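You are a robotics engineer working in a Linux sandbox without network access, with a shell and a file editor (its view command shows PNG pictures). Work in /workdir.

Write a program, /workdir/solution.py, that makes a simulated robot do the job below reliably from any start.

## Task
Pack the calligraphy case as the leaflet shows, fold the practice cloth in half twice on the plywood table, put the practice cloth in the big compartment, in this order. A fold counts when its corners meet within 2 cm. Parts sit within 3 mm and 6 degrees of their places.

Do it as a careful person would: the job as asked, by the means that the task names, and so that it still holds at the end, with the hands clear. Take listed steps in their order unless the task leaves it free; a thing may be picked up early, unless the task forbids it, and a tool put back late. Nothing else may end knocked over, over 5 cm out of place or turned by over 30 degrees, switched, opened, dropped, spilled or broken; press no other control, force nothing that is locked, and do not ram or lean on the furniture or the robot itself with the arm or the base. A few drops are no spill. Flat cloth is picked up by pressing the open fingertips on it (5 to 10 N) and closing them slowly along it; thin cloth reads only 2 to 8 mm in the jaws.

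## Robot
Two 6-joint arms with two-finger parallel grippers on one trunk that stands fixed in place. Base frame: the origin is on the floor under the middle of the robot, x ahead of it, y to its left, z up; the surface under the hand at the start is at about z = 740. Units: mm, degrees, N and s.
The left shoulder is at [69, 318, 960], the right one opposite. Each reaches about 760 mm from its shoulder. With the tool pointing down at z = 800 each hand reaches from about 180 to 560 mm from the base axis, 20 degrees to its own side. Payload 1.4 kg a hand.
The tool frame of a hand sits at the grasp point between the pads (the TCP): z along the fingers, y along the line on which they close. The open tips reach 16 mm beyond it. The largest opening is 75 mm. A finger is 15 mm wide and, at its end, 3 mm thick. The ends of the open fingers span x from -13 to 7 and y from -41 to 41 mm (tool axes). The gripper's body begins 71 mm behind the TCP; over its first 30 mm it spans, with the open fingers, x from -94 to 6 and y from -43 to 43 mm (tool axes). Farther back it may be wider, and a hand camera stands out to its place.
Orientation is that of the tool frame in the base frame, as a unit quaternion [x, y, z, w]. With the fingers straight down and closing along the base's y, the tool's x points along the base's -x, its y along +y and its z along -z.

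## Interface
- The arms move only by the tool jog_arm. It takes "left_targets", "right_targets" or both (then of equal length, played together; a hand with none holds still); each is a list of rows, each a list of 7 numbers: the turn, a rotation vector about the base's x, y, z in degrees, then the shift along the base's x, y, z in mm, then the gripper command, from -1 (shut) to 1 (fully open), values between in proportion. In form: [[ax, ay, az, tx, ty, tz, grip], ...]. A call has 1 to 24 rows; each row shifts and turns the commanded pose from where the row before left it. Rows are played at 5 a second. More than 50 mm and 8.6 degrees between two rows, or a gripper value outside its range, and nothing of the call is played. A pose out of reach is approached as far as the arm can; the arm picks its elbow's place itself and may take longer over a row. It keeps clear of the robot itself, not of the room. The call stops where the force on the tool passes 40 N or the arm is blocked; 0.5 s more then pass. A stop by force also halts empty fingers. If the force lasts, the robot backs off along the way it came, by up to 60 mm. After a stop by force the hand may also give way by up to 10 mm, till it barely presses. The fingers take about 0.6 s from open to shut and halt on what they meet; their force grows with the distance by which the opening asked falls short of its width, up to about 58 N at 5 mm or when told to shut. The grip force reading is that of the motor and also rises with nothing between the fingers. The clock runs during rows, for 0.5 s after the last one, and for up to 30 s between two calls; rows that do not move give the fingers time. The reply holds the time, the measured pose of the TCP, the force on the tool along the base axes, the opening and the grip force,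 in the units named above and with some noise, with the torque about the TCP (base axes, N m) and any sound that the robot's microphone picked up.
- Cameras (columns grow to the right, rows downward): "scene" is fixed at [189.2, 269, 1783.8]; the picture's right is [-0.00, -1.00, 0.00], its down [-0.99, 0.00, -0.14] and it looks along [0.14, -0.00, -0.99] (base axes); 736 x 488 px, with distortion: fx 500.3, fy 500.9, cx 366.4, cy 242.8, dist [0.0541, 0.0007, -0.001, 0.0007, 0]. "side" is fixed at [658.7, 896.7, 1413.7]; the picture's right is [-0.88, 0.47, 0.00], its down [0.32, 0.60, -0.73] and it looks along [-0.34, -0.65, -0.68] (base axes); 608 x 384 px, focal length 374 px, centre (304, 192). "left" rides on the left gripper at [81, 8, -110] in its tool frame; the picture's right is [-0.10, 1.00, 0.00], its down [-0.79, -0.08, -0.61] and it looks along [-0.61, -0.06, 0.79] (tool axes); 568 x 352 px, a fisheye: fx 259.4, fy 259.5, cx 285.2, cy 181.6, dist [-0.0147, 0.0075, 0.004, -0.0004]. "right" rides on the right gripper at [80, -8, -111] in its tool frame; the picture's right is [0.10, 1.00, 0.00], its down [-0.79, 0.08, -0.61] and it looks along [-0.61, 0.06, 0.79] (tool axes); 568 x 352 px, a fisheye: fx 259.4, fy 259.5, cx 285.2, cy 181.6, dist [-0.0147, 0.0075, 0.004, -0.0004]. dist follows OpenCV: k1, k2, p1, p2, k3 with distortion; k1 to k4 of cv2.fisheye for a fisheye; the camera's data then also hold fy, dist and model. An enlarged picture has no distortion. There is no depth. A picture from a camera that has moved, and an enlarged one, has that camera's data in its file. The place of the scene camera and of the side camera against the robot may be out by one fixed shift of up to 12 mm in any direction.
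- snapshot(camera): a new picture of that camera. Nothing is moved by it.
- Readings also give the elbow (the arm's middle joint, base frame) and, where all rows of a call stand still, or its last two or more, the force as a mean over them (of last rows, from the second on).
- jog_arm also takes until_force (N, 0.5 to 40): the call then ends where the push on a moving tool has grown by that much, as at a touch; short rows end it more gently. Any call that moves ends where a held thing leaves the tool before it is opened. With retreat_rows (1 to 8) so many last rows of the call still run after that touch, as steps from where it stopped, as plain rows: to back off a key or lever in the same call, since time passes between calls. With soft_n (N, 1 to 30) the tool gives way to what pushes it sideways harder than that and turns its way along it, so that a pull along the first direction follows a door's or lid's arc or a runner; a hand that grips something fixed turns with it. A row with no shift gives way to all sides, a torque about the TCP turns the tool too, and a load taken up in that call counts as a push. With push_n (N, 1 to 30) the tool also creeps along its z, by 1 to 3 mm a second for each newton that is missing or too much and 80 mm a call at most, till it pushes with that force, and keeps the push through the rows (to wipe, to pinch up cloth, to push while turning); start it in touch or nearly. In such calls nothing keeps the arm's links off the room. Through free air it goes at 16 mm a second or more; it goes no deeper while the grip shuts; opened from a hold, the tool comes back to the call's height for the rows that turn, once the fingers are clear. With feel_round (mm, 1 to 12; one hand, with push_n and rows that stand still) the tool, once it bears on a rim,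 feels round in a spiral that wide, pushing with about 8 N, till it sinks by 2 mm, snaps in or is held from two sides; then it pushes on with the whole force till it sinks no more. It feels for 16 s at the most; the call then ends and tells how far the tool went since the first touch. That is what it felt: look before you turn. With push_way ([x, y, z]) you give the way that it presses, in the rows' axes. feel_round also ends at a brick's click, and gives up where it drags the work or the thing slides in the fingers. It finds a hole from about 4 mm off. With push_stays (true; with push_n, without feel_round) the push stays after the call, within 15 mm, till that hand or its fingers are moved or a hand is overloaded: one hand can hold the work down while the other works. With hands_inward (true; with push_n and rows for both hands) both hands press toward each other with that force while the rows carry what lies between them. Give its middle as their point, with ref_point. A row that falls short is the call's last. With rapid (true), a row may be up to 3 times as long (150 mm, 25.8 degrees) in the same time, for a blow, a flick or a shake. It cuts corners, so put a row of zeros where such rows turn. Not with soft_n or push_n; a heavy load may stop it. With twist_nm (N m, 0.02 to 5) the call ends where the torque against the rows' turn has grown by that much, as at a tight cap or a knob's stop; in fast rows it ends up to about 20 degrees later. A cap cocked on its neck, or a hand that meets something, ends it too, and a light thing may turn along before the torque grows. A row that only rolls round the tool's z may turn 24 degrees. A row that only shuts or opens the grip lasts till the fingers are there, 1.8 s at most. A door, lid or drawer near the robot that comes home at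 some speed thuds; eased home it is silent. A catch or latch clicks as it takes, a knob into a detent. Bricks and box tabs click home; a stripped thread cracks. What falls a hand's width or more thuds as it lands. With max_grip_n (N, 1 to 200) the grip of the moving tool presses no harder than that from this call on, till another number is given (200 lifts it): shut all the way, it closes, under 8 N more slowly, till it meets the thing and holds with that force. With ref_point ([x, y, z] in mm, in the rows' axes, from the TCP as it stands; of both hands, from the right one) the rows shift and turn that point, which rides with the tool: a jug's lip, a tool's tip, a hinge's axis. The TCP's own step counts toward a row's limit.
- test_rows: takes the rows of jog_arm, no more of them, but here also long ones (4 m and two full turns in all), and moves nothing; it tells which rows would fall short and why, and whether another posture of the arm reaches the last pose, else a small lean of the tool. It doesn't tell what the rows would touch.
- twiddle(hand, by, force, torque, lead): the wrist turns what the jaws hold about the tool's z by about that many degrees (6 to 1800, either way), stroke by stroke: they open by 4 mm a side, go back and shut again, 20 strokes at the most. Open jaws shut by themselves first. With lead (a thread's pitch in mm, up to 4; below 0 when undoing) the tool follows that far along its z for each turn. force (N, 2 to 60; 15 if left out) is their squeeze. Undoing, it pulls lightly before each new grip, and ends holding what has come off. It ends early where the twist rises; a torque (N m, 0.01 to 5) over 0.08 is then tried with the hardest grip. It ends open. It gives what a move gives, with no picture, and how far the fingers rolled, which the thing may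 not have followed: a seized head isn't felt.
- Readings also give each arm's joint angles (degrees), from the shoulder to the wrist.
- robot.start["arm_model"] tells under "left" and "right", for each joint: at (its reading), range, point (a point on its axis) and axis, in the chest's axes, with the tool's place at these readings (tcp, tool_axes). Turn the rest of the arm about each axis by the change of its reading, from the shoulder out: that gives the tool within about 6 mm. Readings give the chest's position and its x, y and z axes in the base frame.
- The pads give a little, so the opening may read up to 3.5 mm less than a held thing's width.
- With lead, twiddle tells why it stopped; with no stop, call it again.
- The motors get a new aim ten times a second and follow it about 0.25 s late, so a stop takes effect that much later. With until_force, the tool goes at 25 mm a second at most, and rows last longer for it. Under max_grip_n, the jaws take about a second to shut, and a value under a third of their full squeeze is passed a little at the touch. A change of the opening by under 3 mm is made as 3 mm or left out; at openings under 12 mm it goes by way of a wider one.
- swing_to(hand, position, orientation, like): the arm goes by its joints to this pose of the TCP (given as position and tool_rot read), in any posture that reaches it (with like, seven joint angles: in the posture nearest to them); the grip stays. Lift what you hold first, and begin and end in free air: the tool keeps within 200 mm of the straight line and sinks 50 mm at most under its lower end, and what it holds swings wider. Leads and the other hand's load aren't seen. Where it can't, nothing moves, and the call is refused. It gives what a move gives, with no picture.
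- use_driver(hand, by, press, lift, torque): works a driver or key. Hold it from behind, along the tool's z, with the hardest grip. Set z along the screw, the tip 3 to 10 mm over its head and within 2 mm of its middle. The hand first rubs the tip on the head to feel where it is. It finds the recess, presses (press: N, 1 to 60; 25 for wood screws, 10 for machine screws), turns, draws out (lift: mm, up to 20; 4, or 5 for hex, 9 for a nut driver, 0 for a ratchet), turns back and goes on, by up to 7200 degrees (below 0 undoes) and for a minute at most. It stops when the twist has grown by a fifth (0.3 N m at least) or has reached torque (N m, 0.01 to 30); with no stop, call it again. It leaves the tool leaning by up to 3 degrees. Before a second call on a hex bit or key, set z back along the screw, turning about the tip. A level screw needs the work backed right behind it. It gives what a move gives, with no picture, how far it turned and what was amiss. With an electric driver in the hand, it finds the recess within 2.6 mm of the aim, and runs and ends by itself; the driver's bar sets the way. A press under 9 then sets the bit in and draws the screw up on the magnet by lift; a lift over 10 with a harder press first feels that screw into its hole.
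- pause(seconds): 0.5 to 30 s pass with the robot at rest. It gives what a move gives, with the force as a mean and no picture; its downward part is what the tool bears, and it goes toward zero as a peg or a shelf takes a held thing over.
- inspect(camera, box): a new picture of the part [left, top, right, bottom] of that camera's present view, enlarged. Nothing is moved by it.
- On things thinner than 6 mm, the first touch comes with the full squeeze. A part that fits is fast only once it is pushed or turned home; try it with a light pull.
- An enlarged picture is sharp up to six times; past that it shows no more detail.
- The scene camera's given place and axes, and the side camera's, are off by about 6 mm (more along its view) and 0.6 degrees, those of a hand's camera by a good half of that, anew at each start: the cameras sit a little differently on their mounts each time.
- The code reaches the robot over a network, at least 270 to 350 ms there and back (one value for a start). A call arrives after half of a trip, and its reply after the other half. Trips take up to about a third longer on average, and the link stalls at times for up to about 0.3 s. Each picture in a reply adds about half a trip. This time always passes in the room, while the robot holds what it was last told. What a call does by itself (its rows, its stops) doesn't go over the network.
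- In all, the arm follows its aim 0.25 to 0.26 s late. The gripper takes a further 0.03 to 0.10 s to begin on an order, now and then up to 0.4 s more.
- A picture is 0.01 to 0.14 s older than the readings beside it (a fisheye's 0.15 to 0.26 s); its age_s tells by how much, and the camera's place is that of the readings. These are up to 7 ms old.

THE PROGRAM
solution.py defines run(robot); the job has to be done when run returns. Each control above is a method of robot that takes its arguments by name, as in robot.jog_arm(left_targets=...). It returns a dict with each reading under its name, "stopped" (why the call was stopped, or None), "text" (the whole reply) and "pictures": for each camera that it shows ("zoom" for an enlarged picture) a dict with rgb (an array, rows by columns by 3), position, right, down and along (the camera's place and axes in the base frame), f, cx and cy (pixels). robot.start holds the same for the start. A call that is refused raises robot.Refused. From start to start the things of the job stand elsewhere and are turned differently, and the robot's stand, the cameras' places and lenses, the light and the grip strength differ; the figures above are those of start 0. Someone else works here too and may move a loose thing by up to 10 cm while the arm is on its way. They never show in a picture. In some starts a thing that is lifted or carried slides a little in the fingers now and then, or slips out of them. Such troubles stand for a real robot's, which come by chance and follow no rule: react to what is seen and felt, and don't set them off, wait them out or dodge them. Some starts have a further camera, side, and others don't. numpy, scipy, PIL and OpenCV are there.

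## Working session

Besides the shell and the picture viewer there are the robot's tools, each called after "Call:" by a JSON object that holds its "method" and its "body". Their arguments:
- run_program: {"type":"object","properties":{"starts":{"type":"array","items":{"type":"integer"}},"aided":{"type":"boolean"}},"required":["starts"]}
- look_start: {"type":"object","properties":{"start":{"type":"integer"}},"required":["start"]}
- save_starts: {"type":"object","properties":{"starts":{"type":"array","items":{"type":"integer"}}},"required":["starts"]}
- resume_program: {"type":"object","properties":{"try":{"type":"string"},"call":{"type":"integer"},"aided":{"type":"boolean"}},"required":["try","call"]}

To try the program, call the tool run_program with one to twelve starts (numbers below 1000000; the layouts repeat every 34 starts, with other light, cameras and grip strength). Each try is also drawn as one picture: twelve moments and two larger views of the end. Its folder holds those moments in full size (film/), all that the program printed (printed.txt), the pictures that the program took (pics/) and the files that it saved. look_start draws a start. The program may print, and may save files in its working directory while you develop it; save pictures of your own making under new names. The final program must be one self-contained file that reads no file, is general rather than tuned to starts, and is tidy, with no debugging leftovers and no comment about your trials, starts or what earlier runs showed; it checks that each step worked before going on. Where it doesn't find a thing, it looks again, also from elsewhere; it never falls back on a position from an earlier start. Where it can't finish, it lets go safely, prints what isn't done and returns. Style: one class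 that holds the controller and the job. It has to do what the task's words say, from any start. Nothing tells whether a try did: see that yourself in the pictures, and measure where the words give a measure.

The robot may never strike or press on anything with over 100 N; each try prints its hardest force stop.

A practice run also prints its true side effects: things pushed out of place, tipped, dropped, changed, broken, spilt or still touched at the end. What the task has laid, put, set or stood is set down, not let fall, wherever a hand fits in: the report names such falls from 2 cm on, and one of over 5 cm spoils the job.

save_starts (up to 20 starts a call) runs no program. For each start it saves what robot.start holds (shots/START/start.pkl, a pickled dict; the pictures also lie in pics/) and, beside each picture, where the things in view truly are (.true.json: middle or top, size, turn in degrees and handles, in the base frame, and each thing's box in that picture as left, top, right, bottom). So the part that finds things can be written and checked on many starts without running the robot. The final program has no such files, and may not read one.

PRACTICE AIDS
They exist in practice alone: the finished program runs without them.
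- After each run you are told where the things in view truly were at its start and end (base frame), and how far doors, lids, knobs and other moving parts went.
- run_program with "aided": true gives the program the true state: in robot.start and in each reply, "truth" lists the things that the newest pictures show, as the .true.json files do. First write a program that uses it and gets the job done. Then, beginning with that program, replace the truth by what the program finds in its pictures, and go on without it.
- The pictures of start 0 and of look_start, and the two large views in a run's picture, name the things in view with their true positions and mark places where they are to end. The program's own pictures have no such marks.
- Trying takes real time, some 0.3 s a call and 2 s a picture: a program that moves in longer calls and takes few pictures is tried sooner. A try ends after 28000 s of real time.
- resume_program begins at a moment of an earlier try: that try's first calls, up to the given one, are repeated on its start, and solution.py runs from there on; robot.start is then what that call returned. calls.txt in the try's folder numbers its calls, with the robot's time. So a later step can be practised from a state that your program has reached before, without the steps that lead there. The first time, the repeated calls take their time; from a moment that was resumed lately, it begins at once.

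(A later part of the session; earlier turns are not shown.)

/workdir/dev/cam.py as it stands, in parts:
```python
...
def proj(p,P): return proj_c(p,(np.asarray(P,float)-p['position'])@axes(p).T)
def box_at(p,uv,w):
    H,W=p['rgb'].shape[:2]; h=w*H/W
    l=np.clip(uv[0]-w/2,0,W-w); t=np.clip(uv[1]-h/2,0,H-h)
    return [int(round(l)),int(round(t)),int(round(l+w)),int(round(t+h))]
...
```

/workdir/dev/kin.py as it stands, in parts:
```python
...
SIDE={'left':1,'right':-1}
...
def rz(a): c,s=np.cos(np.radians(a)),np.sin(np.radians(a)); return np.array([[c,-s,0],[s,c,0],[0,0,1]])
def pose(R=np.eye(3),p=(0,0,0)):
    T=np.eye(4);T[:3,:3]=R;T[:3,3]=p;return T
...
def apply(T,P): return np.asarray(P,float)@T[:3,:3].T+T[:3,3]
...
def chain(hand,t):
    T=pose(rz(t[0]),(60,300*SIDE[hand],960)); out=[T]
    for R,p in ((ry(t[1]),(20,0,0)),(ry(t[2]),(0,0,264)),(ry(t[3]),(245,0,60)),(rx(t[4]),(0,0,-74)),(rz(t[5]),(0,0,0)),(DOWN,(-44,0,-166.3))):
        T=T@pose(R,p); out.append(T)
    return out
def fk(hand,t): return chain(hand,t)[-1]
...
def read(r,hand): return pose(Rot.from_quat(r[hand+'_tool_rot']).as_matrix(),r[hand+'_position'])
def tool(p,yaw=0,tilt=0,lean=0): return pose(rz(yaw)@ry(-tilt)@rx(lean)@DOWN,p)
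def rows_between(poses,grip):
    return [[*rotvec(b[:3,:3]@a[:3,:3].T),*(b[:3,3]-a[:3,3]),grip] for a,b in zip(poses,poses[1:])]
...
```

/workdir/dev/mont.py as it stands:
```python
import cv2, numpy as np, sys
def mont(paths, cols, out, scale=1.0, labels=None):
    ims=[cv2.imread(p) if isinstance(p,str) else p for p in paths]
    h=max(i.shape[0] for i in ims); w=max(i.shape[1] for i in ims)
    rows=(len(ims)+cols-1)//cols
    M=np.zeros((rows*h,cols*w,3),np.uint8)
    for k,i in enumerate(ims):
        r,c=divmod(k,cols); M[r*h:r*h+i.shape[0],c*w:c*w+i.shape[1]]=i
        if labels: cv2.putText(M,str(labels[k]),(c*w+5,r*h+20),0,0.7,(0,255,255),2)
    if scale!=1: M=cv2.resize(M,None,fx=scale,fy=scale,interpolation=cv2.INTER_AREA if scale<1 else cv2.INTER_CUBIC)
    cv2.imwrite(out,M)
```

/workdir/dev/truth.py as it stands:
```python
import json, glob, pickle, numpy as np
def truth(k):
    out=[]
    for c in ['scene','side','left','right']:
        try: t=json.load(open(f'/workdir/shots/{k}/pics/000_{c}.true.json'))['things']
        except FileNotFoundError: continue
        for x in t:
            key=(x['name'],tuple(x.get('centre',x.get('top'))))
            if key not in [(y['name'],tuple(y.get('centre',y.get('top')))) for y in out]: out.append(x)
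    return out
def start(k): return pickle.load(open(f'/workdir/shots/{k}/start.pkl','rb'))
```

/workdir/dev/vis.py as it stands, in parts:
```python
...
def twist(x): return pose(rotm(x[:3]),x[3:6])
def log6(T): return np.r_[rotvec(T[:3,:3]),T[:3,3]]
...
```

```bash
cd /workdir/dev && cat > t7.py <<'EOF'
import pickle,numpy as np
from kin import *
np.set_printoptions(precision=2,suppress=True,linewidth=220)
L=pickle.load(open('../runs/008_start18/prec.pkl','rb'))
pq=None
for tag,h,c,q,F,M,t,ja in L[:52]:
    if pq is not None:
        a,b=fk(h,pq),fk(h,q); ca,cb=fk(h,pc),fk(h,c)
        print(tag.ljust(6),c-q,'dq',q-pq,'dc',cb[:3,3]-ca[:3,3],'dp',b[:3,3]-a[:3,3],ja[2], round(t-pt,1))
    pq=q;pc=c;pt=t
EOF
python t7.py
```

```text
pause  [-0.16 -1.04  0.43 -0.41  0.52  0.72] dq [-0.11 -0.14  0.07 -0.92 -0.02  1.38] dc [0. 0. 0.] dp [ 2.8 -3.1 -0.4] 0.0 2.9
big    [ 0.24 -0.93  0.37 -0.44  0.87  0.83] dq [ 1.8  -2.31  2.25 -2.17  1.85  2.09] dc [ 6.56 13.09  0.44] dp [ 5.1 10.7  0.8] 0.0 1.5
pause  [ 0.27 -1.    0.43 -0.52  0.65  0.45] dq [-0.03  0.07 -0.06  0.08  0.22  0.37] dc [0. 0. 0.] dp [ 0.1  0.2 -0.1] 0.0 1.9
small  [ 0.3  -1.06  0.46 -0.55  0.71  0.55] dq [ 0.04 -0.    0.03 -0.03 -0.   -0.04] dc [0.17 0.36 0.01] dp [-0.   0.2 -0.1] 0.0 1.1
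small  [ 0.32 -1.1   0.51 -0.61  0.77  0.53] dq [ 0.03 -0.01  0.02 -0.    0.    0.08] dc [0.17 0.36 0.01] dp [0.  0.1 0. ] 0.0 1.1
small  [ 0.38 -1.23  0.56 -0.42  0.64  0.48] dq [ 0.01  0.07  0.01 -0.25  0.19  0.1 ] dc [0.17 0.36 0.01] dp [ 1.   0.1 -0.5] 0.0 1.1
small  [ 0.43 -1.31  0.64 -0.48  0.7   0.55] dq [ 0.01  0.02 -0.02  0.   -0.   -0.01] dc [0.17 0.36 0.01] dp [ 0.1 -0.   0. ] 0.0 1.1
still  [ 0.42 -1.21  0.5  -0.34  0.66  0.56] dq [ 0.01 -0.1   0.14 -0.14  0.04 -0.01] dc [0. 0. 0.] dp [ 0.   0.2 -0.1] 0.0 1.5
back   [-0.38  1.06 -1.1   1.04 -0.89 -0.9 ] dq [-1.65  0.18 -0.84  1.06 -0.89 -0.98] dc [ -7.24 -14.54  -0.5 ] dp [-3.8 -8.4  2.7] 0.0 1.1
big    [-0.39  1.15 -1.21  0.81 -0.88 -0.78] dq [-2.19  2.11 -2.09  2.43 -2.21 -2.32] dc [ -7.15 -12.74  -0.31] dp [ -8.3 -12.   -0.1] 0.0 1.5
pause  [-0.44  1.15 -1.15  0.77 -0.53 -0.38] dq [ 0.06  0.   -0.06  0.05 -0.36 -0.4 ] dc [0. 0. 0.] dp [-0.1 -0.5  0.3] 0.0 1.9
small  [-0.48  1.08 -1.12  0.72 -0.65 -0.47] dq [-0.03  0.13 -0.09  0.11  0.06  0.03] dc [-0.2  -0.34 -0.01] dp [-0.1  0.1 -0.2] 0.0 1.1
small  [-0.47  0.72 -0.73  0.65 -0.67 -0.47] dq [-0.06  0.42 -0.44  0.14 -0.04 -0.05] dc [-0.2  -0.34 -0.01] dp [ 1.1 -1.  -0.3] 0.0 1.1
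small  [-0.47  0.61 -0.59  0.46 -0.64 -0.48] dq [-0.06  0.17 -0.2   0.24 -0.08 -0.05] dc [-0.2  -0.34 -0.01] dp [-0.3 -0.4  0.1] 0.0 1.1
small  [-0.53  0.71 -0.66  0.53 -0.6  -0.54] dq [-0.   -0.05  0.01 -0.   -0.11 -0.  ] dc [-0.2  -0.34 -0.01] dp [-0.1 -0.3  0.2] 0.0 1.2
still  [-0.49  0.7  -0.64  0.52 -0.6  -0.45] dq [-0.03  0.02 -0.02  0.01 -0.   -0.09] dc [-0.  0.  0.] dp [-0.  -0.1 -0. ] 0.0 1.5
back   [ 0.2  -1.54  0.87 -1.    0.77  1.06] dq [ 1.75 -0.21  0.93 -0.92  1.08  0.93] dc [ 7.96 14.11  0.33] dp [ 3.7  9.6 -2.9] 0.0 1.1
big    [ 0.18 -1.21  0.61 -0.54  0.81  1.  ] dq [ 2.22 -2.52  2.46 -2.67  2.16  2.27] dc [ 6.56 13.09  0.44] dp [ 7.4 12.5  0.6] 0.0 1.5
pause  [ 0.17 -1.17  0.54 -0.45  0.66  0.79] dq [ 0.02 -0.05  0.07 -0.08  0.15  0.21] dc [0. 0. 0.] dp [ 0.2  0.3 -0.1] 0.0 1.9
small  [ 0.27 -1.25  0.63 -0.56  0.61  0.8 ] dq [-0.04  0.03 -0.03  0.05  0.11  0.04] dc [0.17 0.36 0.01] dp [0.  0.1 0. ] 0.0 1.1
small  [ 0.32 -1.28  0.67 -0.63  0.67  0.87] dq [ 0.01 -0.04  0.02  0.02 -0.   -0.01] dc [0.17 0.36 0.01] dp [-0.1  0.1  0.1] 0.0 1.0
small  [ 0.29 -1.27  0.77 -0.7   0.69  0.91] dq [ 0.09 -0.07 -0.04  0.    0.04  0.02] dc [0.17 0.36 0.01] dp [0.6 0.3 0.4] 0.0 1.2
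small  [ 0.4  -1.36  0.84 -0.66  0.6   0.92] dq [-0.05  0.03 -0.01 -0.09  0.15  0.05] dc [0.17 0.36 0.01] dp [ 0.4  0.  -0.2] 0.0 1.1
still  [ 0.32 -1.32  0.79 -0.61  0.71  0.89] dq [ 0.08 -0.04  0.05 -0.05 -0.11  0.04] dc [0. 0. 0.] dp [ 0. -0. -0.] 0.0 1.4
back   [-0.54  0.93 -0.9   0.87 -0.85 -0.62] dq [-1.58  0.19 -0.75  0.95 -0.89 -0.93] dc [ -7.24 -14.54  -0.5 ] dp [-3.8 -8.1  2.3] 0.0 1.1
swing  [ 0.01 -0.9   0.62 -1.47  0.75  1.52] dq [ 20.22  -3.99   4.71 -11.64   4.87   6.33] dc [64. 97.  0.] dp [57.5 92.3 -2.4] 0.0 1.3
pause  [-0.07 -0.95  0.62 -0.52  0.62  0.46] dq [ 0.08  0.04 -0.   -0.95  0.13  1.06] dc [0. 0. 0.] dp [ 4.3 -0.4 -0. ] 0.0 2.9
big    [ 0.15 -0.76  0.5  -0.94  1.16  1.  ] dq [ 1.98 -2.39  2.32 -1.78  1.66  1.66] dc [ 1.25 15.99  2.24] dp [-1.2 13.8  2.4] 0.0 1.5
pause  [ 0.23 -0.8   0.54 -0.83  0.69  0.52] dq [-0.08  0.04 -0.04 -0.11  0.47  0.49] dc [0. 0. 0.] dp [0.8 0.6 0. ] 0.0 1.9
small  [ 0.24 -0.87  0.58 -0.86  0.76  0.62] dq [ 0.04  0.01  0.02 -0.03 -0.01 -0.04] dc [0.02 0.44 0.06] dp [ 0.   0.2 -0.1] 0.0 1.1
small  [ 0.3  -0.93  0.64 -0.92  0.82  0.68] dq [0. 0. 0. 0. 0. 0.] dc [0.02 0.44 0.06] dp [0. 0. 0.] 0.0 1.1
small  [ 0.39 -0.89  0.65 -0.73  0.66  0.63] dq [-0.02 -0.1   0.05 -0.25  0.23  0.11] dc [0.02 0.44 0.06] dp [1.  0.4 0.4] 0.0 1.1
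small  [ 0.43 -0.89  0.6  -0.63  0.69  0.72] dq [ 0.02 -0.06  0.11 -0.16  0.02 -0.03] dc [0.02 0.44 0.06] dp [ 0.1  0.2 -0.1] 0.0 1.1
still  [ 0.39 -0.95  0.69 -0.76  0.73  0.75] dq [ 0.04  0.07 -0.09  0.13 -0.04 -0.02] dc [0. 0. 0.] dp [-0.1  0.1  0. ] 0.0 1.5
back   [-0.57  0.7  -0.61  0.83 -0.79 -0.69] dq [-1.48  0.79 -1.14  0.85 -0.91 -1.  ] dc [ -1.33 -17.74  -2.5 ] dp [ 1.3 -9.6  0.6] 0.0 1.1
big    [-0.48  0.82 -0.91  0.67 -0.85 -0.7 ] dq [-2.29  2.07 -1.9   2.36 -2.14 -2.19] dc [ -2.1  -15.86  -2.07] dp [ -4.3 -15.9  -2.8] 0.0 1.5
pause  [-0.41  0.81 -0.81  0.35 -0.79 -0.66] dq [-0.07  0.01 -0.1   0.32 -0.06 -0.04] dc [0. 0. 0.] dp [-0.8 -0.4  0.3] 0.0 2.0
small  [-0.16  0.84 -0.83  0.38 -0.89 -0.8 ] dq [-0.31  0.03 -0.04  0.02  0.04  0.08] dc [-0.07 -0.43 -0.05] dp [-0.1 -1.5 -0. ] 0.0 1.0
small  [-0.24  0.77 -0.81  0.42 -0.8  -0.75] dq [ 0.02  0.13 -0.08  0.02 -0.15 -0.11] dc [-0.07 -0.43 -0.05] dp [ 0.1 -0.3 -0.3] 0.0 1.1
small  [-0.28  0.85 -0.89  0.49 -0.86 -0.83] dq [-0.02 -0.02  0.02 -0.    0.    0.02] dc [-0.07 -0.43 -0.05] dp [-0.1 -0.1  0. ] 0.0 1.2
small  [-0.36  0.88 -0.9   0.55 -0.4  -0.44] dq [ 0.03  0.03 -0.05 -0.   -0.52 -0.45] dc [-0.07 -0.43 -0.05] dp [-0.  -1.1  0.1] 0.0 1.1
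still  [-0.32  0.88 -0.88  0.53 -0.4  -0.38] dq [-0.05 -0.   -0.02  0.02 -0.   -0.07] dc [0. 0. 0.] dp [ 0.  -0.2  0.1] 0.0 1.5
back   [ 0.35 -1.35  0.59 -0.95  0.97  0.79] dq [ 1.77 -0.2   0.97 -0.97  1.07  1.27] dc [ 2.38 17.58  2.29] dp [-0.  11.2 -2.7] 0.0 1.1
big    [ 0.37 -1.17  0.78 -0.97  1.03  0.79] dq [ 2.19 -2.38  2.01 -2.18  2.14  2.2 ] dc [ 1.25 15.99  2.24] dp [ 3.  15.5  3.7] 0.0 1.5
pause  [ 0.34 -1.16  0.79 -0.96  0.72  0.38] dq [ 0.02 -0.01 -0.01 -0.01  0.3   0.41] dc [0. 0. 0.] dp [0.3 0.7 0.1] 0.0 1.8
small  [ 0.38 -1.22  0.85 -1.02  0.79  0.46] dq [ 0.02 -0.    0.   -0.   -0.01 -0.02] dc [0.02 0.44 0.06] dp [ 0.   0.1 -0. ] 0.0 1.1
small  [ 0.31 -1.22  0.81 -1.02  0.88  0.65] dq [ 0.14 -0.06  0.1  -0.06 -0.03 -0.13] dc [0.02 0.44 0.06] dp [-0.3  0.7 -0.1] 0.0 1.1
small  [ 0.41 -1.29  0.88 -1.12  0.82  0.68] dq [-0.05  0.01 -0.01  0.04  0.12  0.03] dc [0.02 0.44 0.06] dp [-0.1  0.1 -0. ] 0.0 1.2
small  [ 0.35 -1.22  0.96 -1.14  0.7   0.54] dq [ 0.13 -0.13 -0.02 -0.04  0.18  0.2 ] dc [0.02 0.44 0.06] dp [0.7 1.  0.7] 0.0 1.1
still  [ 0.29 -1.09  0.84 -0.97  0.52  0.41] dq [ 0.06 -0.12  0.11 -0.17  0.18  0.13] dc [0. 0. 0.] dp [0.3 0.7 0.2] 0.0 1.5
back   [-0.51  0.93 -0.97  0.97 -0.7  -0.76] dq [-1.64  0.41 -0.63  0.5  -1.22 -1.27] dc [ -1.33 -17.74  -2.5 ] dp [  0.  -11.    0.4] 0.0 1.1
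```

```bash
cd /workdir && cat > dev/exp.py <<'EOF'
import numpy as np, cv2, pickle, os, time, sys
from cam import *
from kin import *
np.set_printoptions(precision=1,suppress=True,linewidth=200)
class X:
    def __init__(s,robot):
        s.robot=robot; s.s=robot.start; s.cmd={h:read(s.s,h) for h in SIDE}; s.g={h:1 for h in SIDE}; s.n=0; s.f=open('log.txt','w'); s.truth=s.s.get('truth'); s.r=s.s
    def log(s,*a): print(*a,file=s.f,flush=True)
    def T(s,name): return [x for x in s.truth if x['name']==name][0]
    def send(s,h,poses,grip=None,**kw):
        if grip is None: grip=s.g[h]
        G=np.broadcast_to(grip,len(poses)); s.g[h]=G[-1]
        rows=[list(map(float,x[:6]))+[float(g)] for x,g in zip(rows_between([s.cmd[h]]+poses,0),G)]
        for i in range(0,len(rows),24): r=s.robot.jog_arm(**{h+'_targets':rows[i:i+24]},**kw)
        s.cmd[h]=poses[-1]; s.r=r
        s.log(h,'cmd',poses[-1][:3,3],'at',r[h+'_position'],'F',r[h+'_contact_force'],'gap',r[h+'_finger_gap'],r[h+'_gripper_force'],r['stopped'],'REACH' if 'out of reach' in r['text'] else '')
        return r
    def line(s,h,B,step=30,grip=None,**kw): return s.send(h,line(s.cmd[h],B,step)[1:],grip,**kw)
    def swing(s,h,B):
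        r=s.robot.swing_to(hand=h,position=[float(x) for x in B[:3,3]],orientation=[float(x) for x in Rot.from_matrix(B[:3,:3]).as_quat()]); s.cmd[h]=B; s.r=r; return r
    def park(s,h): s.swing(h,fk(h,[75*SIDE[h],10,0,-12,0,0]))
    def shot(s,cam,tag,at=None,size=600):
        if cam not in s.s['pictures']: return
        if at is None: r=s.robot.snapshot(camera=cam); p=r['pictures'][cam]
        else:
            p=s.s['pictures'][cam]; r=s.robot.inspect(camera=cam,box=box_at(p,proj(p,at),p['f']*size/np.linalg.norm(np.array(at)-p['position']))); p=r['pictures']['zoom']
        if r.get('truth'): s.truth=r['truth']
        cv2.imwrite(f'x{s.n:02d}_{tag}.png',p['rgb'][:,:,::-1]); s.n+=1
        for x in r.get('truth',[]):
            if 'cloth' in x['name']: s.log(tag,{k:v for k,v in x.items() if k!='name'})
        return p
EOF
cat > solution.py <<'EOF'
import sys; sys.path.insert(0,'/workdir/dev')
from exp import *
def run(robot):
    x=X(robot); h='left'; x.park('right')
    C=np.array(x.T('practice cloth')['own_corners']); mid=C.mean(0); x.log(x.T('practice cloth'))
    def fold(a,b,yaw,gap,tag):
        d=(b-a)/np.linalg.norm(b-a); L=np.linalg.norm(b-a); m=8+gap/2
        p=a+d*m; g=gap/37.5-1
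        x.swing(h,tool(p+[0,0,110],yaw)); x.line(h,tool(p+[0,0,30],yaw),grip=g)
        x.line(h,tool(p+[0,0,14],yaw),step=5)
        x.send(h,[x.cmd[h]]*8,push_n=7); x.shot(h,tag+'press')
        x.send(h,[x.cmd[h]]*12,grip=np.r_[np.linspace(g,-1,10),-1,-1],push_n=7); x.shot(h,tag+'shut'); x.shot('side',tag+'shut',p,300)
        x.line(h,tool(p+[0,0,64],yaw),step=10); x.shot('side',tag+'lift',mid,700)
        x.swing(h,tool(p+d*15+[0,0,60],yaw))
        R=L/2-m
        c=a+d*L/2
        arc=lambda t:tool(c-d*R*np.cos(t)+[0,0,16+R*0.8*np.sin(t)],yaw)
        x.send(h,[arc(t) for t in np.radians(np.linspace(35,90,8))]); x.shot('side',tag+'top',mid,700)
        x.send(h,[arc(t) for t in np.radians(np.linspace(97,175,12))]); x.shot('side',tag+'down',mid,700)
        x.send(h,[x.cmd[h]]*5,grip=np.linspace(-1,g,5)); x.line(h,pose(p=(0,0,80))@x.cmd[h]); x.park(h)
        x.shot('side',tag+'done',mid,700); x.shot('scene',tag+'done',mid,700)
    fold((C[1]+C[2])/2,(C[0]+C[3])/2,0,50,'f1')
    fold((C[0]*3+C[1])/4,(C[3]*3+C[2])/4,-80,50,'f2')
EOF
```

```text
(no output)
```

Call:
{"method": "run_program", "body": {"starts": [0], "aided": true}}

```text
start 0: the program ran to its end; ended at 67 s after 41 calls; force stops 0; side effects: none; picture: runs/009_start0/film.png
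truly, at the start (base frame, mm): beige writing brush middle [413.0, 578.0, 764.0], turned -90.0 degrees; brass paperweight middle [363.0, 670.0, 748.0], turned 84.0 degrees; brown writing brush middle [413.0, 538.0, 764.0], turned -90.0 degrees; brass paperweight middle [473.0, 623.0, 758.0], turned -90.0 degrees; ink stone middle [256.0, 414.0, 760.0], turned 9.0 degrees; black ink bottle middle [486.0, 493.0, 782.0], turned -90.0 degrees; stone seal middle [459.0, 388.0, 768.0], turned 10.0 degrees; seal paste pot middle [567.0, 606.0, 760.0], turned 93.0 degrees; ink stone cover middle [408.0, 455.0, 757.0], turned -90.0 degrees; paste pot cover middle [551.0, 484.0, 763.0], turned -132.0 degrees; practice cloth middle [414.0, 219.0, 741.0], its own corners [[240.0, 364.0, 741.0], [237.0, 90.0, 741.0], [580.0, 82.0, 741.0], [583.0, 355.0, 741.0]], 100% lying open; plywood table top [598.0, 205.0, 740.0], turned 90.0 degrees; big compartment top [398.0, -45.0, 744.0], turned -90.0 degrees; calligraphy case middle [398.0, -140.0, 753.0], turned -90.0 degrees; calligraphy parts board middle [413.0, 525.0, 750.0], turned -90.0 degrees
truly, at the end (base frame, mm): beige writing brush middle [413.0, 578.0, 764.0], turned -90.0 degrees; brass paperweight middle [363.0, 670.0, 748.0], turned 84.0 degrees; brown writing brush middle [413.0, 538.0, 764.0], turned -90.0 degrees; brass paperweight middle [473.0, 623.0, 758.0], turned -90.0 degrees; ink stone middle [256.0, 414.0, 760.0], turned 9.0 degrees; black ink bottle middle [486.0, 493.0, 782.0], turned -90.0 degrees; stone seal middle [459.0, 388.0, 768.0], turned 10.0 degrees; seal paste pot middle [567.0, 606.0, 760.0], turned 93.0 degrees; ink stone cover middle [408.0, 455.0, 757.0], turned -90.0 degrees;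 paste pot cover middle [551.0, 484.0, 763.0], turned -132.0 degrees; practice cloth middle [482.0, 279.0, 752.0], its own corners [[490.0, 317.0, 743.0], [497.0, 203.0, 752.0], [486.0, 215.0, 749.0], [578.0, 330.0, 741.0]], 24% lying open; plywood table top [598.0, 205.0, 740.0], turned 90.0 degrees; big compartment top [398.0, -45.0, 744.0], turned -90.0 degrees; letter rail middle [371.0, -552.0, 759.0], turned -90.0 degrees; red letter tile middle [438.0, -573.0, 780.0], turned -90.0 degrees; orange letter tile middle [438.0, -531.0, 780.0], turned -90.0 degrees
```

```bash
cd /workdir && cat runs/009_start0/log.txt | cut -c1-250 && cat > dev/m.py <<'EOF'
import sys,glob,os; sys.path.insert(0,'/workdir/dev')
from mont import mont
fs=[f for a in sys.argv[3:] for f in sorted(glob.glob(a))]
mont(fs,int(sys.argv[1]),'/workdir/view/a.png',float(sys.argv[2]),[os.path.basename(f)[:-4] for f in fs])
EOF
python dev/m.py 4 0.6 'runs/009_start0/x*.png'
```

```text
{'name': 'practice cloth', 'centre': [414.0, 219.0, 741.0], 'corners': [[240.0, 364.0, 741.0], [237.0, 90.0, 741.0], [580.0, 82.0, 741.0], [583.0, 355.0, 741.0]], 'top_z': 743.0, 'own_corners': [[240.0, 364.0, 741.0], [237.0, 90.0, 741.0], [580.0, 82
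left cmd [408.9 119.  771. ] at [406.8, 116.2, 779.6] F [0.0, -0.3, 2.4] gap 50.0 0.1 None 
left cmd [408.9 119.  755. ] at [412.9, 113.3, 765.6] F [1.0, -0.6, 2.6] gap 50.0 0.1 None 
left cmd [408.9 119.  755. ] at [413.0, 113.3, 758.7] F [-3.4, 0.3, 8.3] gap 50.0 0.1 None 
f1press {'centre': [414.0, 219.0, 741.0], 'corners': [[240.0, 364.0, 741.0], [237.0, 90.0, 741.0], [580.0, 82.0, 741.0], [583.0, 355.0, 741.0]], 'top_z': 743.0, 'own_corners': [[240.0, 364.0, 741.0], [237.0, 90.0, 741.0], [580.0, 82.0, 741.0], [583.0
left cmd [408.9 119.  755. ] at [415.1, 113.9, 758.7] F [0.1, -0.5, 9.3] gap 2.1 58.1 None 
f1shut {'centre': [415.0, 201.0, 742.0], 'corners': [[242.0, 342.0, 741.0], [249.0, 68.0, 741.0], [574.0, 64.0, 741.0], [578.0, 337.0, 741.0]], 'top_z': 758.0, 'own_corners': [[242.0, 342.0, 741.0], [249.0, 68.0, 741.0], [574.0, 64.0, 741.0], [578.0,
f1shut {'centre': [415.0, 201.0, 742.0], 'corners': [[242.0, 342.0, 741.0], [249.0, 68.0, 741.0], [574.0, 64.0, 741.0], [578.0, 337.0, 741.0]], 'top_z': 758.0, 'own_corners': [[242.0, 342.0, 741.0], [249.0, 68.0, 741.0], [574.0, 64.0, 741.0], [578.0,
left cmd [408.9 119.  805. ] at [405.6, 118.5, 774.2] F [2.3, -0.4, -2.7] gap 2.1 58.6 None 
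f1lift {'centre': [409.0, 202.0, 743.0], 'corners': [[245.0, 71.0, 741.0], [558.0, 58.0, 741.0], [580.0, 331.0, 741.0], [237.0, 346.0, 741.0]], 'top_z': 773.0, 'own_corners': [[237.0, 346.0, 741.0], [245.0, 71.0, 741.0], [558.0, 58.0, 741.0], [580.0,
left cmd [410.  222.8 840. ] at [412.0, 220.3, 832.5] F [8.0, -2.7, -1.4] gap 2.1 58.3 None 
f1top {'centre': [411.0, 231.0, 758.0], 'corners': [[257.0, 178.0, 760.0], [567.0, 166.0, 765.0], [580.0, 330.0, 741.0], [237.0, 345.0, 741.0]], 'top_z': 832.0, 'own_corners': [[237.0, 345.0, 741.0], [343.0, 130.0, 741.0], [478.0, 126.0, 741.0], [580
left cmd [411.1 326.1 764.2] at [415.4, 324.6, 772.6] F [0.3, -1.8, 2.1] gap 2.1 57.8 None 
f1down {'centre': [414.0, 279.0, 747.0], 'corners': [[249.0, 230.0, 753.0], [581.0, 227.0, 743.0], [580.0, 330.0, 741.0], [237.0, 346.0, 741.0]], 'top_z': 773.0, 'own_corners': [[237.0, 346.0, 741.0], [353.0, 207.0, 750.0], [490.0, 205.0, 751.0], [58
left cmd [411.1 326.1 764.2] at [416.3, 324.9, 771.5] F [1.7, -0.8, 1.8] gap 50.0 0.1 None 
left cmd [411.1 326.1 844.2] at [412.4, 325.0, 835.6] F [0.2, -1.0, -2.4] gap 50.0 0.0 None 
f1done {'centre': [414.0, 279.0, 747.0], 'corners': [[249.0, 230.0, 753.0], [581.0, 227.0, 743.0], [580.0, 330.0, 741.0], [237.0, 346.0, 741.0]], 'top_z': 774.0, 'own_corners': [[237.0, 346.0, 741.0], [353.0, 207.0, 750.0], [490.0, 206.0, 751.0], [58
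f1done {'centre': [414.0, 279.0, 747.0], 'corners': [[249.0, 230.0, 753.0], [581.0, 227.0, 743.0], [580.0, 330.0, 741.0], [237.0, 346.0, 741.0]], 'top_z': 774.0, 'own_corners': [[237.0, 346.0, 741.0], [353.0, 207.0, 750.0], [490.0, 206.0, 751.0], [58
left cmd [272.2 294.7 771. ] at [266.5, 294.0, 774.6] F [0.9, 0.5, 2.1] gap 50.0 0.0 None 
left cmd [272.2 294.7 755. ] at [274.4, 292.1, 758.2] F [-0.2, -1.2, 4.6] gap 50.0 0.0 None 
left cmd [272.2 294.7 755. ] at [275.2, 292.5, 756.5] F [-1.0, -1.5, 9.4] gap 50.0 0.0 None 
f2press {'centre': [414.0, 279.0, 746.0], 'corners': [[248.0, 237.0, 757.0], [581.0, 227.0, 743.0], [580.0, 330.0, 741.0], [238.0, 346.0, 741.0]], 'top_z': 773.0, 'own_corners': [[238.0, 346.0, 741.0], [353.0, 207.0, 753.0], [490.0, 206.0, 750.0], [5
left cmd [272.2 294.7 755. ] at [278.1, 294.9, 754.2] F [-2.0, -0.1, 11.1] gap 0.4 50.1 None 
f2shut {'centre': [418.0, 281.0, 746.0], 'corners': [[260.0, 249.0, 759.0], [581.0, 227.0, 743.0], [580.0, 330.0, 741.0], [257.0, 347.0, 741.0]], 'top_z': 770.0, 'own_corners': [[257.0, 347.0, 741.0], [359.0, 220.0, 764.0], [490.0, 207.0, 750.0], [58
f2shut {'centre': [418.0, 281.0, 746.0], 'corners': [[260.0, 248.0, 759.0], [581.0, 227.0, 743.0], [580.0, 330.0, 741.0], [257.0, 347.0, 741.0]], 'top_z': 770.0, 'own_corners': [[257.0, 347.0, 741.0], [359.0, 220.0, 764.0], [490.0, 207.0, 750.0], [58
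left cmd [272.2 294.7 805. ] at [269.9, 296.5, 792.9] F [-1.4, -0.7, -3.7] gap 0.4 49.9 None 
f2lift {'centre': [411.0, 279.0, 750.0], 'corners': [[237.0, 346.0, 741.0], [250.0, 243.0, 777.0], [581.0, 228.0, 743.0], [578.0, 331.0, 741.0]], 'top_z': 800.0, 'own_corners': [[237.0, 346.0, 741.0], [338.0, 207.0, 760.0], [490.0, 207.0, 753.0], [57
left cmd [410.8 291.1 867.8] at [411.6, 290.2, 869.6] F [-6.2, 0.3, -0.2] gap 0.4 50.7 None 
f2top {'centre': [443.0, 281.0, 767.0], 'corners': [[352.0, 339.0, 757.0], [376.0, 231.0, 772.0], [581.0, 228.0, 743.0], [578.0, 331.0, 741.0]], 'top_z': 878.0, 'own_corners': [[449.0, 325.0, 767.0], [404.0, 212.0, 790.0], [487.0, 211.0, 753.0], [578
left cmd [548.7 287.6 766.7] at [543.9, 286.2, 772.9] F [-11.9, 0.5, 1.2] gap 0.4 49.2 None 
f2down {'centre': [484.0, 280.0, 752.0], 'corners': [[396.0, 334.0, 753.0], [411.0, 232.0, 747.0], [580.0, 229.0, 747.0], [578.0, 330.0, 741.0]], 'top_z': 782.0, 'own_corners': [[491.0, 317.0, 743.0], [498.0, 204.0, 753.0], [486.0, 215.0, 752.0], [57
left cmd [548.7 287.6 766.7] at [547.2, 285.9, 774.1] F [-8.1, 0.3, 0.6] gap 50.4 0.2 None 
left cmd [548.7 287.6 846.7] at [548.9, 286.2, 833.5] F [0.2, -0.7, -2.2] gap 50.4 0.0 None 
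f2done {'centre': [482.0, 279.0, 752.0], 'corners': [[396.0, 334.0, 752.0], [410.0, 231.0, 746.0], [580.0, 228.0, 746.0], [578.0, 330.0, 741.0]], 'top_z': 787.0, 'own_corners': [[490.0, 317.0, 743.0], [497.0, 203.0, 752.0], [486.0, 215.0, 749.0], [57
f2done {'centre': [482.0, 279.0, 752.0], 'corners': [[396.0, 334.0, 752.0], [410.0, 231.0, 746.0], [580.0, 228.0, 746.0], [578.0, 330.0, 741.0]], 'top_z': 787.0, 'own_corners': [[490.0, 317.0, 743.0], [497.0, 203.0, 752.0], [486.0, 215.0, 749.0], [57
```

View /workdir/view/a.png

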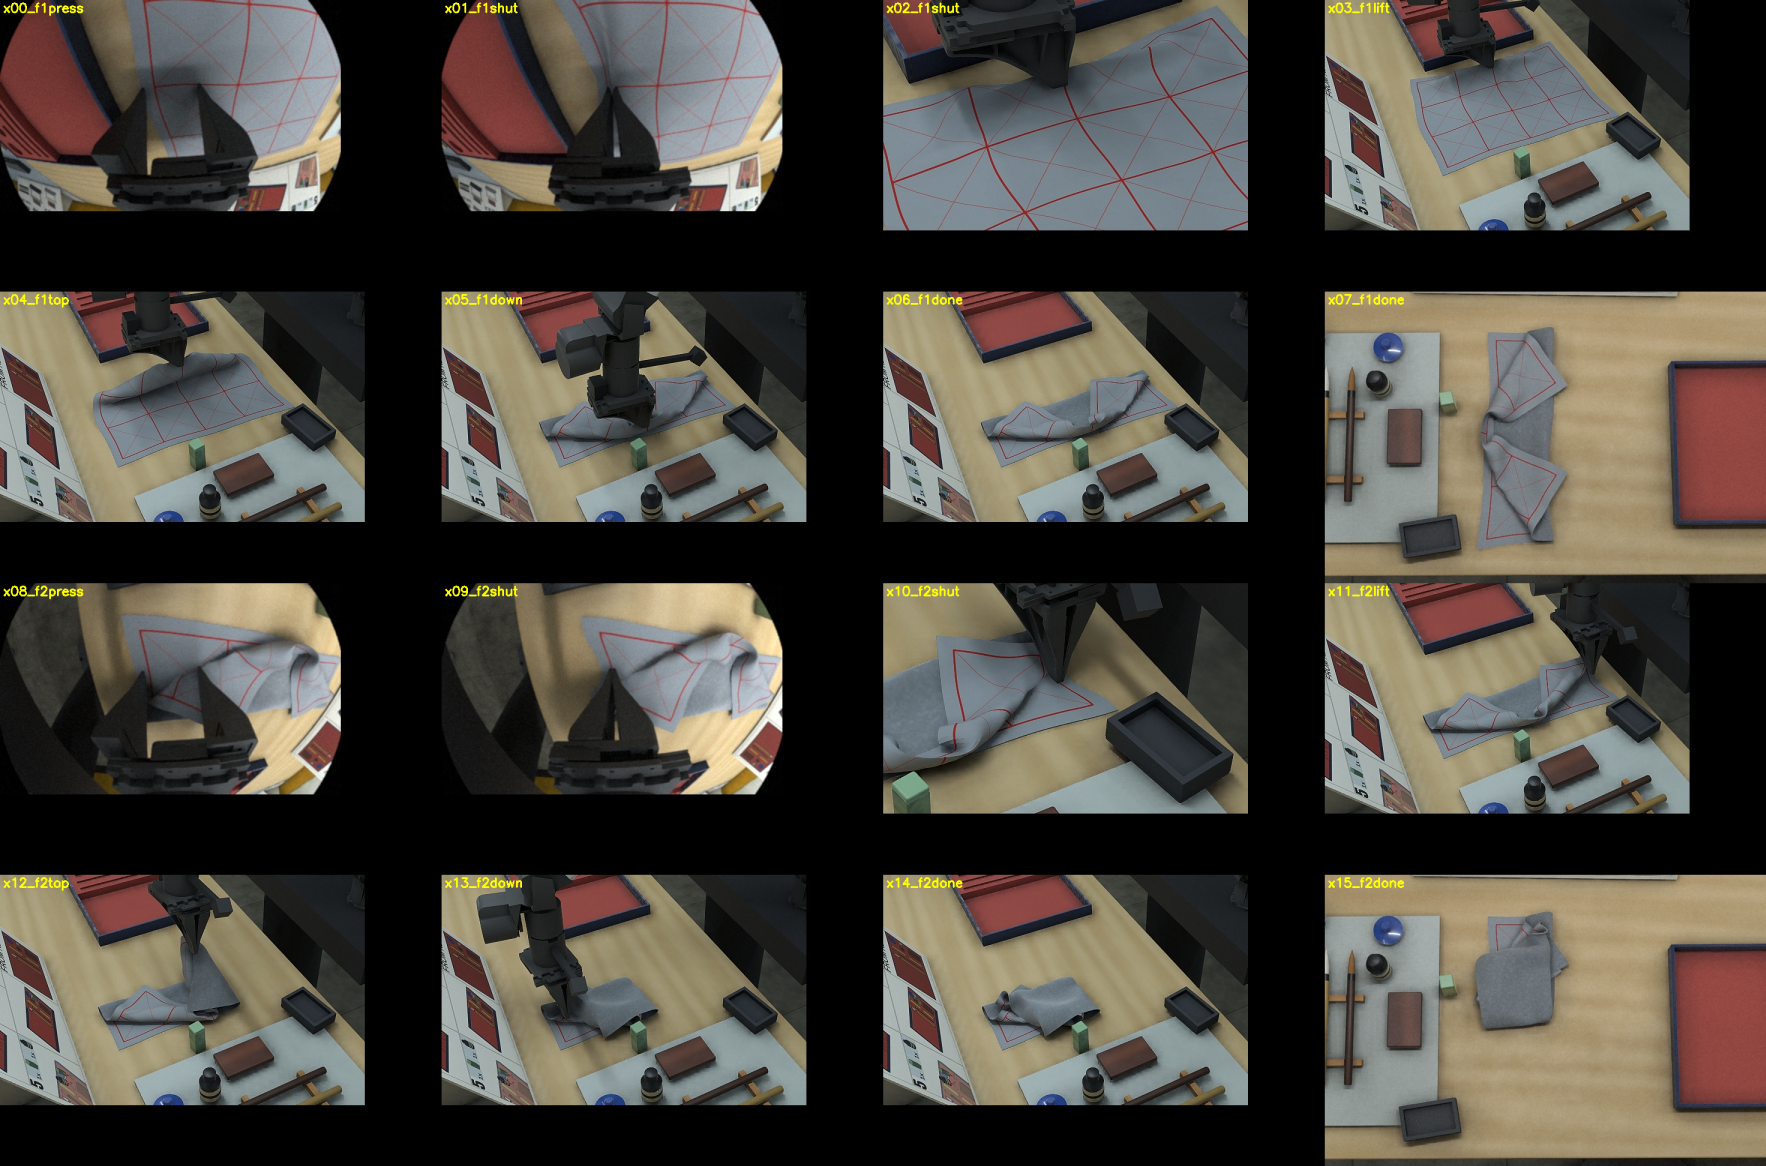

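```bash
cd /workdir
cd dev && python t3.py 2>&1 | grep -E "lash|raw|^[0-9]" | cut -c1-330
```

```text
0 right 32
 raw tool err mean [ 0.15  2.06 -1.5   0.94 -2.43  7.38] sd [2.02 1.33 0.73 4.54 1.99 2.02]
   +lash sd [0.14 0.13 0.14 0.58 0.39 0.25] [[0.05, 0.96, -0.14, 2.94, -0.87, 1.27], [-0.07, 0.14, 0.05, -0.32, -3.05, 6.63], [-0.18, -1.26, 0.0, 12.04, 3.67, -2.56], [0.0, 0.02, 0.01, 0.48, 0.79, -0.0], [-0.2, -0.1, -0.03, -0.2, -0.14, -0.35]]
0 left 5
 raw tool err mean [-0.73 -1.43  3.81 -8.52 -4.6   0.62] sd [2.36 2.33 0.51 6.7  6.17 2.67]
   +lash sd [0.27 0.07 0.13 0.12 0.23 0.21] [[-0.69, -0.63, -2.28, -2.16, 1.17, -2.72], [0.0, -0.09, -0.03, 0.81, 5.45, 1.4], [0.51, -0.6, -0.08, -12.58, -1.17, -7.18], [0.0, 0.06, 0.25, 0.43, 0.22, -0.0], [-0.17, 0.01, 0.07, -0.06, -0.29, -0.27]]
27 right 33
 raw tool err mean [ 0.27 -1.72 -0.67  1.35  4.26 -7.76] sd [2.41 1.5  0.81 3.4  2.24 2.35]
   +lash sd [0.26 0.29 0.24 0.94 1.12 0.62] [[0.35, 0.91, 0.77, -3.43, -0.65, 0.2], [-0.32, 0.38, 0.07, 1.62, 1.68, -5.2], [-0.39, -1.23, 0.04, -12.01, 1.32, 3.55], [-0.0, 0.02, -0.08, 0.8, 0.62, -0.0], [-0.16, -0.1, -0.03, -0.23, -0.24, -0.64]]
27 left 17
 raw tool err mean [-0.96  0.86  0.35  2.26  2.29  1.05] sd [1.27 0.72 0.62 5.8  3.62 2.19]
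   +lash sd [0.21 0.25 0.23 0.88 1.84 1.92] [[-0.07, -0.34, 0.51, 1.16, 0.4, -0.28], [0.08, 0.03, 0.06, -2.36, 0.82, -3.63], [0.51, -0.36, -0.01, 7.57, -0.08, -3.77], [-0.0, 0.02, -0.01, 0.33, 0.11, 0.0], [-0.2, -0.11, -0.02, -0.15, -0.14, -0.49]]
```

```bash
cd /workdir/dev && python - <<'EOF'
from truth import *
from kin import *
s=start(0); 
for c,p in s['pictures'].items(): print(c,{k:v for k,v in p.items() if k!='rgb'})
print([k for k in s])
for k in range(34):
    t=truth(k); T={x['name']:x for x in t}
    c=T['calligraphy case']['centre']; L=T.get('calligraphy leaflet')
    if L is None: print(k,'no leaflet'); continue
    R=rz(L['yaw']+90); d=[]
    for x in t:
        if any(w in x['name'] for w in('brush','weight','ink','seal','pot')) and 'centre' in x and x['name']!='x':
            q=R.T@(np.array(x['centre'])-L['centre']); d.append((round(np.hypot(max(abs(q[0])-96,0),max(abs(q[1])-210,0))),x['name'][:12]))
    print(k,c[:2],np.array(T['calligraphy parts board']['centre'][:2])-c[:2],min(d),end=' | ')
EOF
```

```text
scene {'position': array([ 189.2,  269. , 1783.8]), 'right': array([-0.0043, -1.    ,  0.    ]), 'down': array([-0.9904,  0.0043, -0.1381]), 'along': array([ 1.381e-01, -6.000e-04, -9.904e-01]), 'f': 500.3, 'cx': 366.4, 'cy': 242.8, 'fy': 500.9, 'dist': array([ 0.0541,  0.0007, -0.001 ,  0.0007,  0.    ]), 'model': 'radial', 'age_s': 0.103}
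right {'position': array([1.8920e+02, 6.0000e-01, 1.0702e+03]), 'right': array([-0.1157,  0.9933,  0.0055]), 'down': array([0.7859, 0.0881, 0.612 ]), 'along': array([ 0.6074,  0.0751, -0.7909]), 'f': 259.4, 'cx': 285.2, 'cy': 181.6, 'fy': 259.5, 'dist': array([-0.0147,  0.0075,  0.004 , -0.0004]), 'model': 'fisheye', 'age_s': 0.233}
left {'position': array([ 100.4,  638.3, 1070.6]), 'right': array([0.0834, 0.9964, 0.0114]), 'down': array([ 0.7889, -0.073 ,  0.6102]), 'along': array([ 0.6089, -0.0419, -0.7921]), 'f': 259.4, 'cx': 285.2, 'cy': 181.6, 'fy': 259.5, 'dist': array([-0.0147,  0.0075,  0.004 , -0.0004]), 'model': 'fisheye', 'age_s': 0.187}
side {'position': array([ 658.7,  896.7, 1413.7]), 'right': array([-0.882 ,  0.4713,  0.    ]), 'down': array([ 0.321 ,  0.6008, -0.7321]), 'along': array([-0.345 , -0.6457, -0.6812]), 'f': 374.4, 'cx': 304.0, 'cy': 192.0, 'age_s': 0.11}
['stopped', 'text', 'time_s', 'left_position', 'left_tool_rot', 'left_contact_force', 'left_ft_torque', 'left_finger_gap', 'left_gripper_force', 'left_joint angles', 'left_elbow', 'right_position', 'right_tool_rot', 'right_contact_force', 'right_ft_torque', 'right_finger_gap', 'right_gripper_force', 'right_joint angles', 'right_elbow', 'chest position', 'chest axes', 'pictures', 'arm_model']
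0 no leaflet
1 no leaflet
2 no leaflet
3 no leaflet
4 no leaflet
5 no leaflet
6 [348.0, -190.0] [ 15. 665.] (190, 'seal paste p') | 7 [348.0, -90.0] [ 15. 665.] (149, 'seal paste p') | 8 no leaflet
9 [348.0, -290.0] [ 15. 665.] (36, 'stone seal') | 10 no leaflet
11 [348.0, -240.0] [ 15. 665.] (88, 'paste pot co') | 12 no leaflet
13 no leaflet
14 no leaflet
15 no leaflet
16 no leaflet
17 [348.0, -240.0] [ 15. 665.] (73, 'seal paste p') | 18 [348.0, -290.0] [ 15. 665.] (114, 'stone seal') | 19 [348.0, -190.0] [ 15. 665.] (178, 'seal paste p') | 20 [398.0, -190.0] [ 15. 665.] (115, 'seal paste p') | 21 no leaflet
22 [348.0, -140.0] [ 15. 665.] (180, 'seal paste p') | 23 [348.0, -240.0] [ 15. 665.] (93, 'seal paste p') | 24 no leaflet
25 [348.0, -240.0] [ 15. 665.] (138, 'seal paste p') | 26 no leaflet
27 no leaflet
28 [348.0, -240.0] [ 15. 665.] (157, 'seal paste p') | 29 no leaflet
30 no leaflet
31 no leaflet
32 no leaflet
33 no leaflet
```

```bash
cd /workdir/dev && cat > t8.py <<'EOF'
from ba import *
from scipy.optimize import least_squares
W=pickle.load(open('V2.pkl','rb'))
def grav(h,t):
    C=chain(h,t); ax=[2,1,1,1,0,2]
    M=[(1,(0,0,132),1.2),(2,(122,0,40),0.9),(3,(10,0,-40),.45),(4,(0,0,-10),.4),(5,(0,0,-90),.75)]
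    tau=np.zeros(6)
    for l,c,m in M:
        p=apply(C[l+0] ,c)
        for j in range(l+1): tau[j]+=C[j][:3,ax[j]]@np.cross(p-C[j][:3,3],[0,0,-9.81*m])/1000
    return tau
def fk2(h,t,L):
    T=pose(rz(t[0]),(60,300*SIDE[h],960))
    for (R,p),l in zip(((ry(t[1]),(20,0,0)),(ry(t[2]),(0,0,264)),(ry(t[3]),(245,0,60)),(rx(t[4]),(0,0,-74)),(rz(t[5]),(0,0,0))),L):
        T=T@pose(p=p)@twist(l)@pose(R)
    return T@pose(DOWN,(-44,0,-166.3))
for S,h in [(0,'right'),(27,'right'),(27,'left')]:
    D=[]
    for s,k,v,Tc,bl,q,x in W:
        if s==S and x[0]==h and q[0]>0.86:
            Tr=read(x[2],h); t=ik(h,Tr); D.append((t,inv(Tr)@v.given,v.T,grav(h,t),ik(h,x[3])-t))
    print(S,h,len(D))
    for name,ex in [('base',{}),('len',dict(l=3)),('len+rot',dict(l=3,r=.5)),('scale',dict(s=.01)),('sin',dict(h=.5)),('cross',dict(c=.02))]:
        sg=np.r_[[3]*6,[.4]*3,[3]*3,[1]*3,[8]*3,[.5]*6,[.5]*6,([ex.get('r',0)]*3+[ex.get('l',0)]*3)*5,[ex.get('s',0)]*6,[ex.get('h',0)]*12,[ex.get('c',0)]*6]; m=sg>0
        def res(z,prior=True):
            p=np.zeros(len(sg)); p[m]=z*sg[m]; r=[]
            for t,M,T,g,e in D:
                B=pose(p=(60,300*SIDE[h],960)); a=np.radians(t)
                tt=t+p[:6]+p[18:24]*g+p[24:30]*np.tanh(e/0.2)+p[60:66]*t+p[66:72]*np.sin(a*2)+p[72:78]*np.cos(a*2)+p[78:84]*t[[5,2,1,4,5,4]]
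                P=B@twist(p[12:18])@inv(B)@fk2(h,tt,p[30:60].reshape(5,6))@M@twist(p[6:12])
                r.append(log6(inv(P@inv(M))@T@inv(M)))
            r=np.array(r)
            return np.r_[(r/[.15,.15,.15,.5,.5,.5]).ravel(),z] if prior else r
        o=least_squares(res,np.zeros(m.sum()),loss='soft_l1',max_nfev=8); p=o.x*sg[m]
        print('  ',name.ljust(8),round(o.cost,1),res(o.x,False).std(0),p[30:].round(2) if name in('len','scale') else '')
EOF
time python t8.py
```

```text
0 right 32
   base     200.5 [0.21 0.29 0.19 1.3  0.82 0.73] 
   len      215.8 [0.19 0.26 0.19 1.58 1.02 0.84] [ 0.58 -0.04 -0.2   0.27 -0.04 -0.23  0.58 -0.04  0.52  0.49 -0.04 -0.3   0.49 -0.09 -0.7 ]
   len+rot  293.9 [0.2  0.31 0.28 1.9  1.07 0.92] 
   scale    190.4 [0.22 0.25 0.18 1.15 0.81 0.98] [-0. -0. -0.  0.  0. -0.]
   sin      192.6 [0.22 0.29 0.2  1.06 0.8  1.15] 
   cross    197.4 [0.22 0.27 0.18 1.28 0.97 1.17] 
27 right 33
   base     317.7 [0.39 0.36 0.31 1.37 1.37 1.19] 
   len      320.4 [0.38 0.4  0.5  1.92 1.43 0.69] [-0.91  0.19  0.1  -0.37  0.19  0.16 -0.89  0.19 -0.75 -0.75  0.19  0.4  -0.75  0.24  0.65]
   len+rot  411.3 [0.42 0.47 0.58 2.2  1.7  0.95] 
   scale    272.9 [0.34 0.3  0.24 1.59 1.4  1.16] [-0.    0.    0.   -0.   -0.   -0.01]
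   sin      352.9 [0.44 0.46 0.47 2.1  1.63 0.72] 
   cross    400.5 [0.45 0.48 0.39 2.36 1.72 1.03] 
27 left 17
   base     215.9 [0.29 0.35 0.52 2.81 1.88 1.72] 
   len      211.5 [0.28 0.36 0.52 2.77 1.86 1.72] [0.16 0.07 0.13 0.02 0.07 0.17 0.08 0.07 0.21 0.16 0.07 0.16 0.16 0.08 0.19]
   len+rot  209.0 [0.28 0.36 0.51 2.76 1.86 1.71] 
   scale    213.3 [0.3  0.35 0.49 2.81 1.88 1.73] [-0. -0. -0. -0. -0. -0.]
   sin      214.3 [0.29 0.35 0.51 2.8  1.88 1.72] 
   cross    135.9 [0.25 0.32 0.31 1.56 1.94 1.88] 
real	0m55.871s
user	1m0.107s
sys	0m0.586s
```

```bash
cd /workdir/dev && python - <<'EOF'
s=open('t8.py').read()
a=s.index("        o=least_squares")
s=s[:a]+'''        z=np.zeros(m.sum())
        for it in range(12):
            r=res(z)
            if it in(0,2): J=np.stack([(res(z+1e-3*e)-r)/1e-3 for e in np.eye(len(z))],1)
            w=np.ones(len(r)); n=len(r)-len(z); w[:n]=1/np.sqrt(1+r[:n]**2/4) if it>2 else 1
            z=z-np.linalg.solve((J.T*w)@J,(J.T*w)@r)
        r=res(z); p=z*sg[m]
        print('  ',name.ljust(8),round((w*r*r).sum(),1),round(np.linalg.slogdet((J.T*w)@J)[1],1),res(z,False).std(0),p[30:].round(3).tolist() if name in('len','scale','cross') else '')
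'''
open('t8.py','w').write(s)
EOF
OMP_NUM_THREADS=1 python t8.py
```

```text
0 right 32
   base     133.2 170.8 [0.14 0.13 0.14 0.57 0.39 0.25] 
   len      115.5 193.9 [0.13 0.13 0.13 0.52 0.32 0.27] [-0.502, -0.117, -0.509, 0.208, -0.117, -0.622, -1.174, -0.117, 0.359, -0.783, -0.117, 0.009, -0.783, 0.657, -3.455]
   len+rot  112.0 214.5 [0.13 0.13 0.13 0.51 0.31 0.26] 
   scale    127.6 187.7 [0.14 0.13 0.14 0.57 0.35 0.27] [-0.001, 0.003, -0.002, -0.005, -0.007, -0.0]
   sin      122.0 210.2 [0.15 0.12 0.14 0.53 0.34 0.27] 
   cross    128.3 202.3 [0.15 0.13 0.13 0.54 0.35 0.27] [-0.001, -0.0, 0.002, -0.002, -0.0, 0.003]
27 right 33
   base     291.5 170.4 [0.26 0.29 0.24 0.93 1.11 0.61] 
   len      276.6 193.5 [0.25 0.28 0.23 0.96 1.09 0.56] [0.218, -0.108, 0.231, 0.082, -0.108, -0.206, -1.28, -0.108, -1.183, -0.946, -0.108, 1.045, -0.946, 0.67, 0.718]
   len+rot  270.6 213.7 [0.25 0.28 0.23 0.98 1.05 0.53] 
   scale    277.6 187.8 [0.25 0.28 0.23 0.95 1.12 0.58] [-0.003, -0.003, -0.002, -0.013, -0.007, -0.002]
   sin      274.2 209.5 [0.25 0.27 0.23 0.96 1.12 0.58] 
   cross    278.5 202.1 [0.25 0.28 0.21 0.94 1.1  0.57] [-0.002, 0.006, 0.001, -0.003, 0.001, 0.008]
27 left 17
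   base     208.4 147.1 [0.21 0.25 0.23 0.87 1.76 1.91] 
   len      197.7 162.2 [0.21 0.25 0.23 0.88 1.53 1.67] [0.332, -1.733, 0.05, -0.195, -1.733, -1.288, -0.051, -1.733, 0.124, 0.98, -1.733, -3.942, 0.98, 2.895, 2.068]
   len+rot  182.0 175.6 [0.21 0.26 0.21 0.68 1.36 1.65] 
   scale    200.0 159.2 [0.21 0.25 0.19 0.83 1.77 1.85] [0.005, 0.0, -0.007, -0.0, -0.002, -0.003]
   sin      200.4 171.5 [0.21 0.25 0.19 0.8  1.75 1.86] 
   cross    174.5 172.5 [0.19 0.24 0.2  0.63 1.33 1.83] [-0.001, -0.002, 0.006, 0.022, -0.003, 0.013]
```

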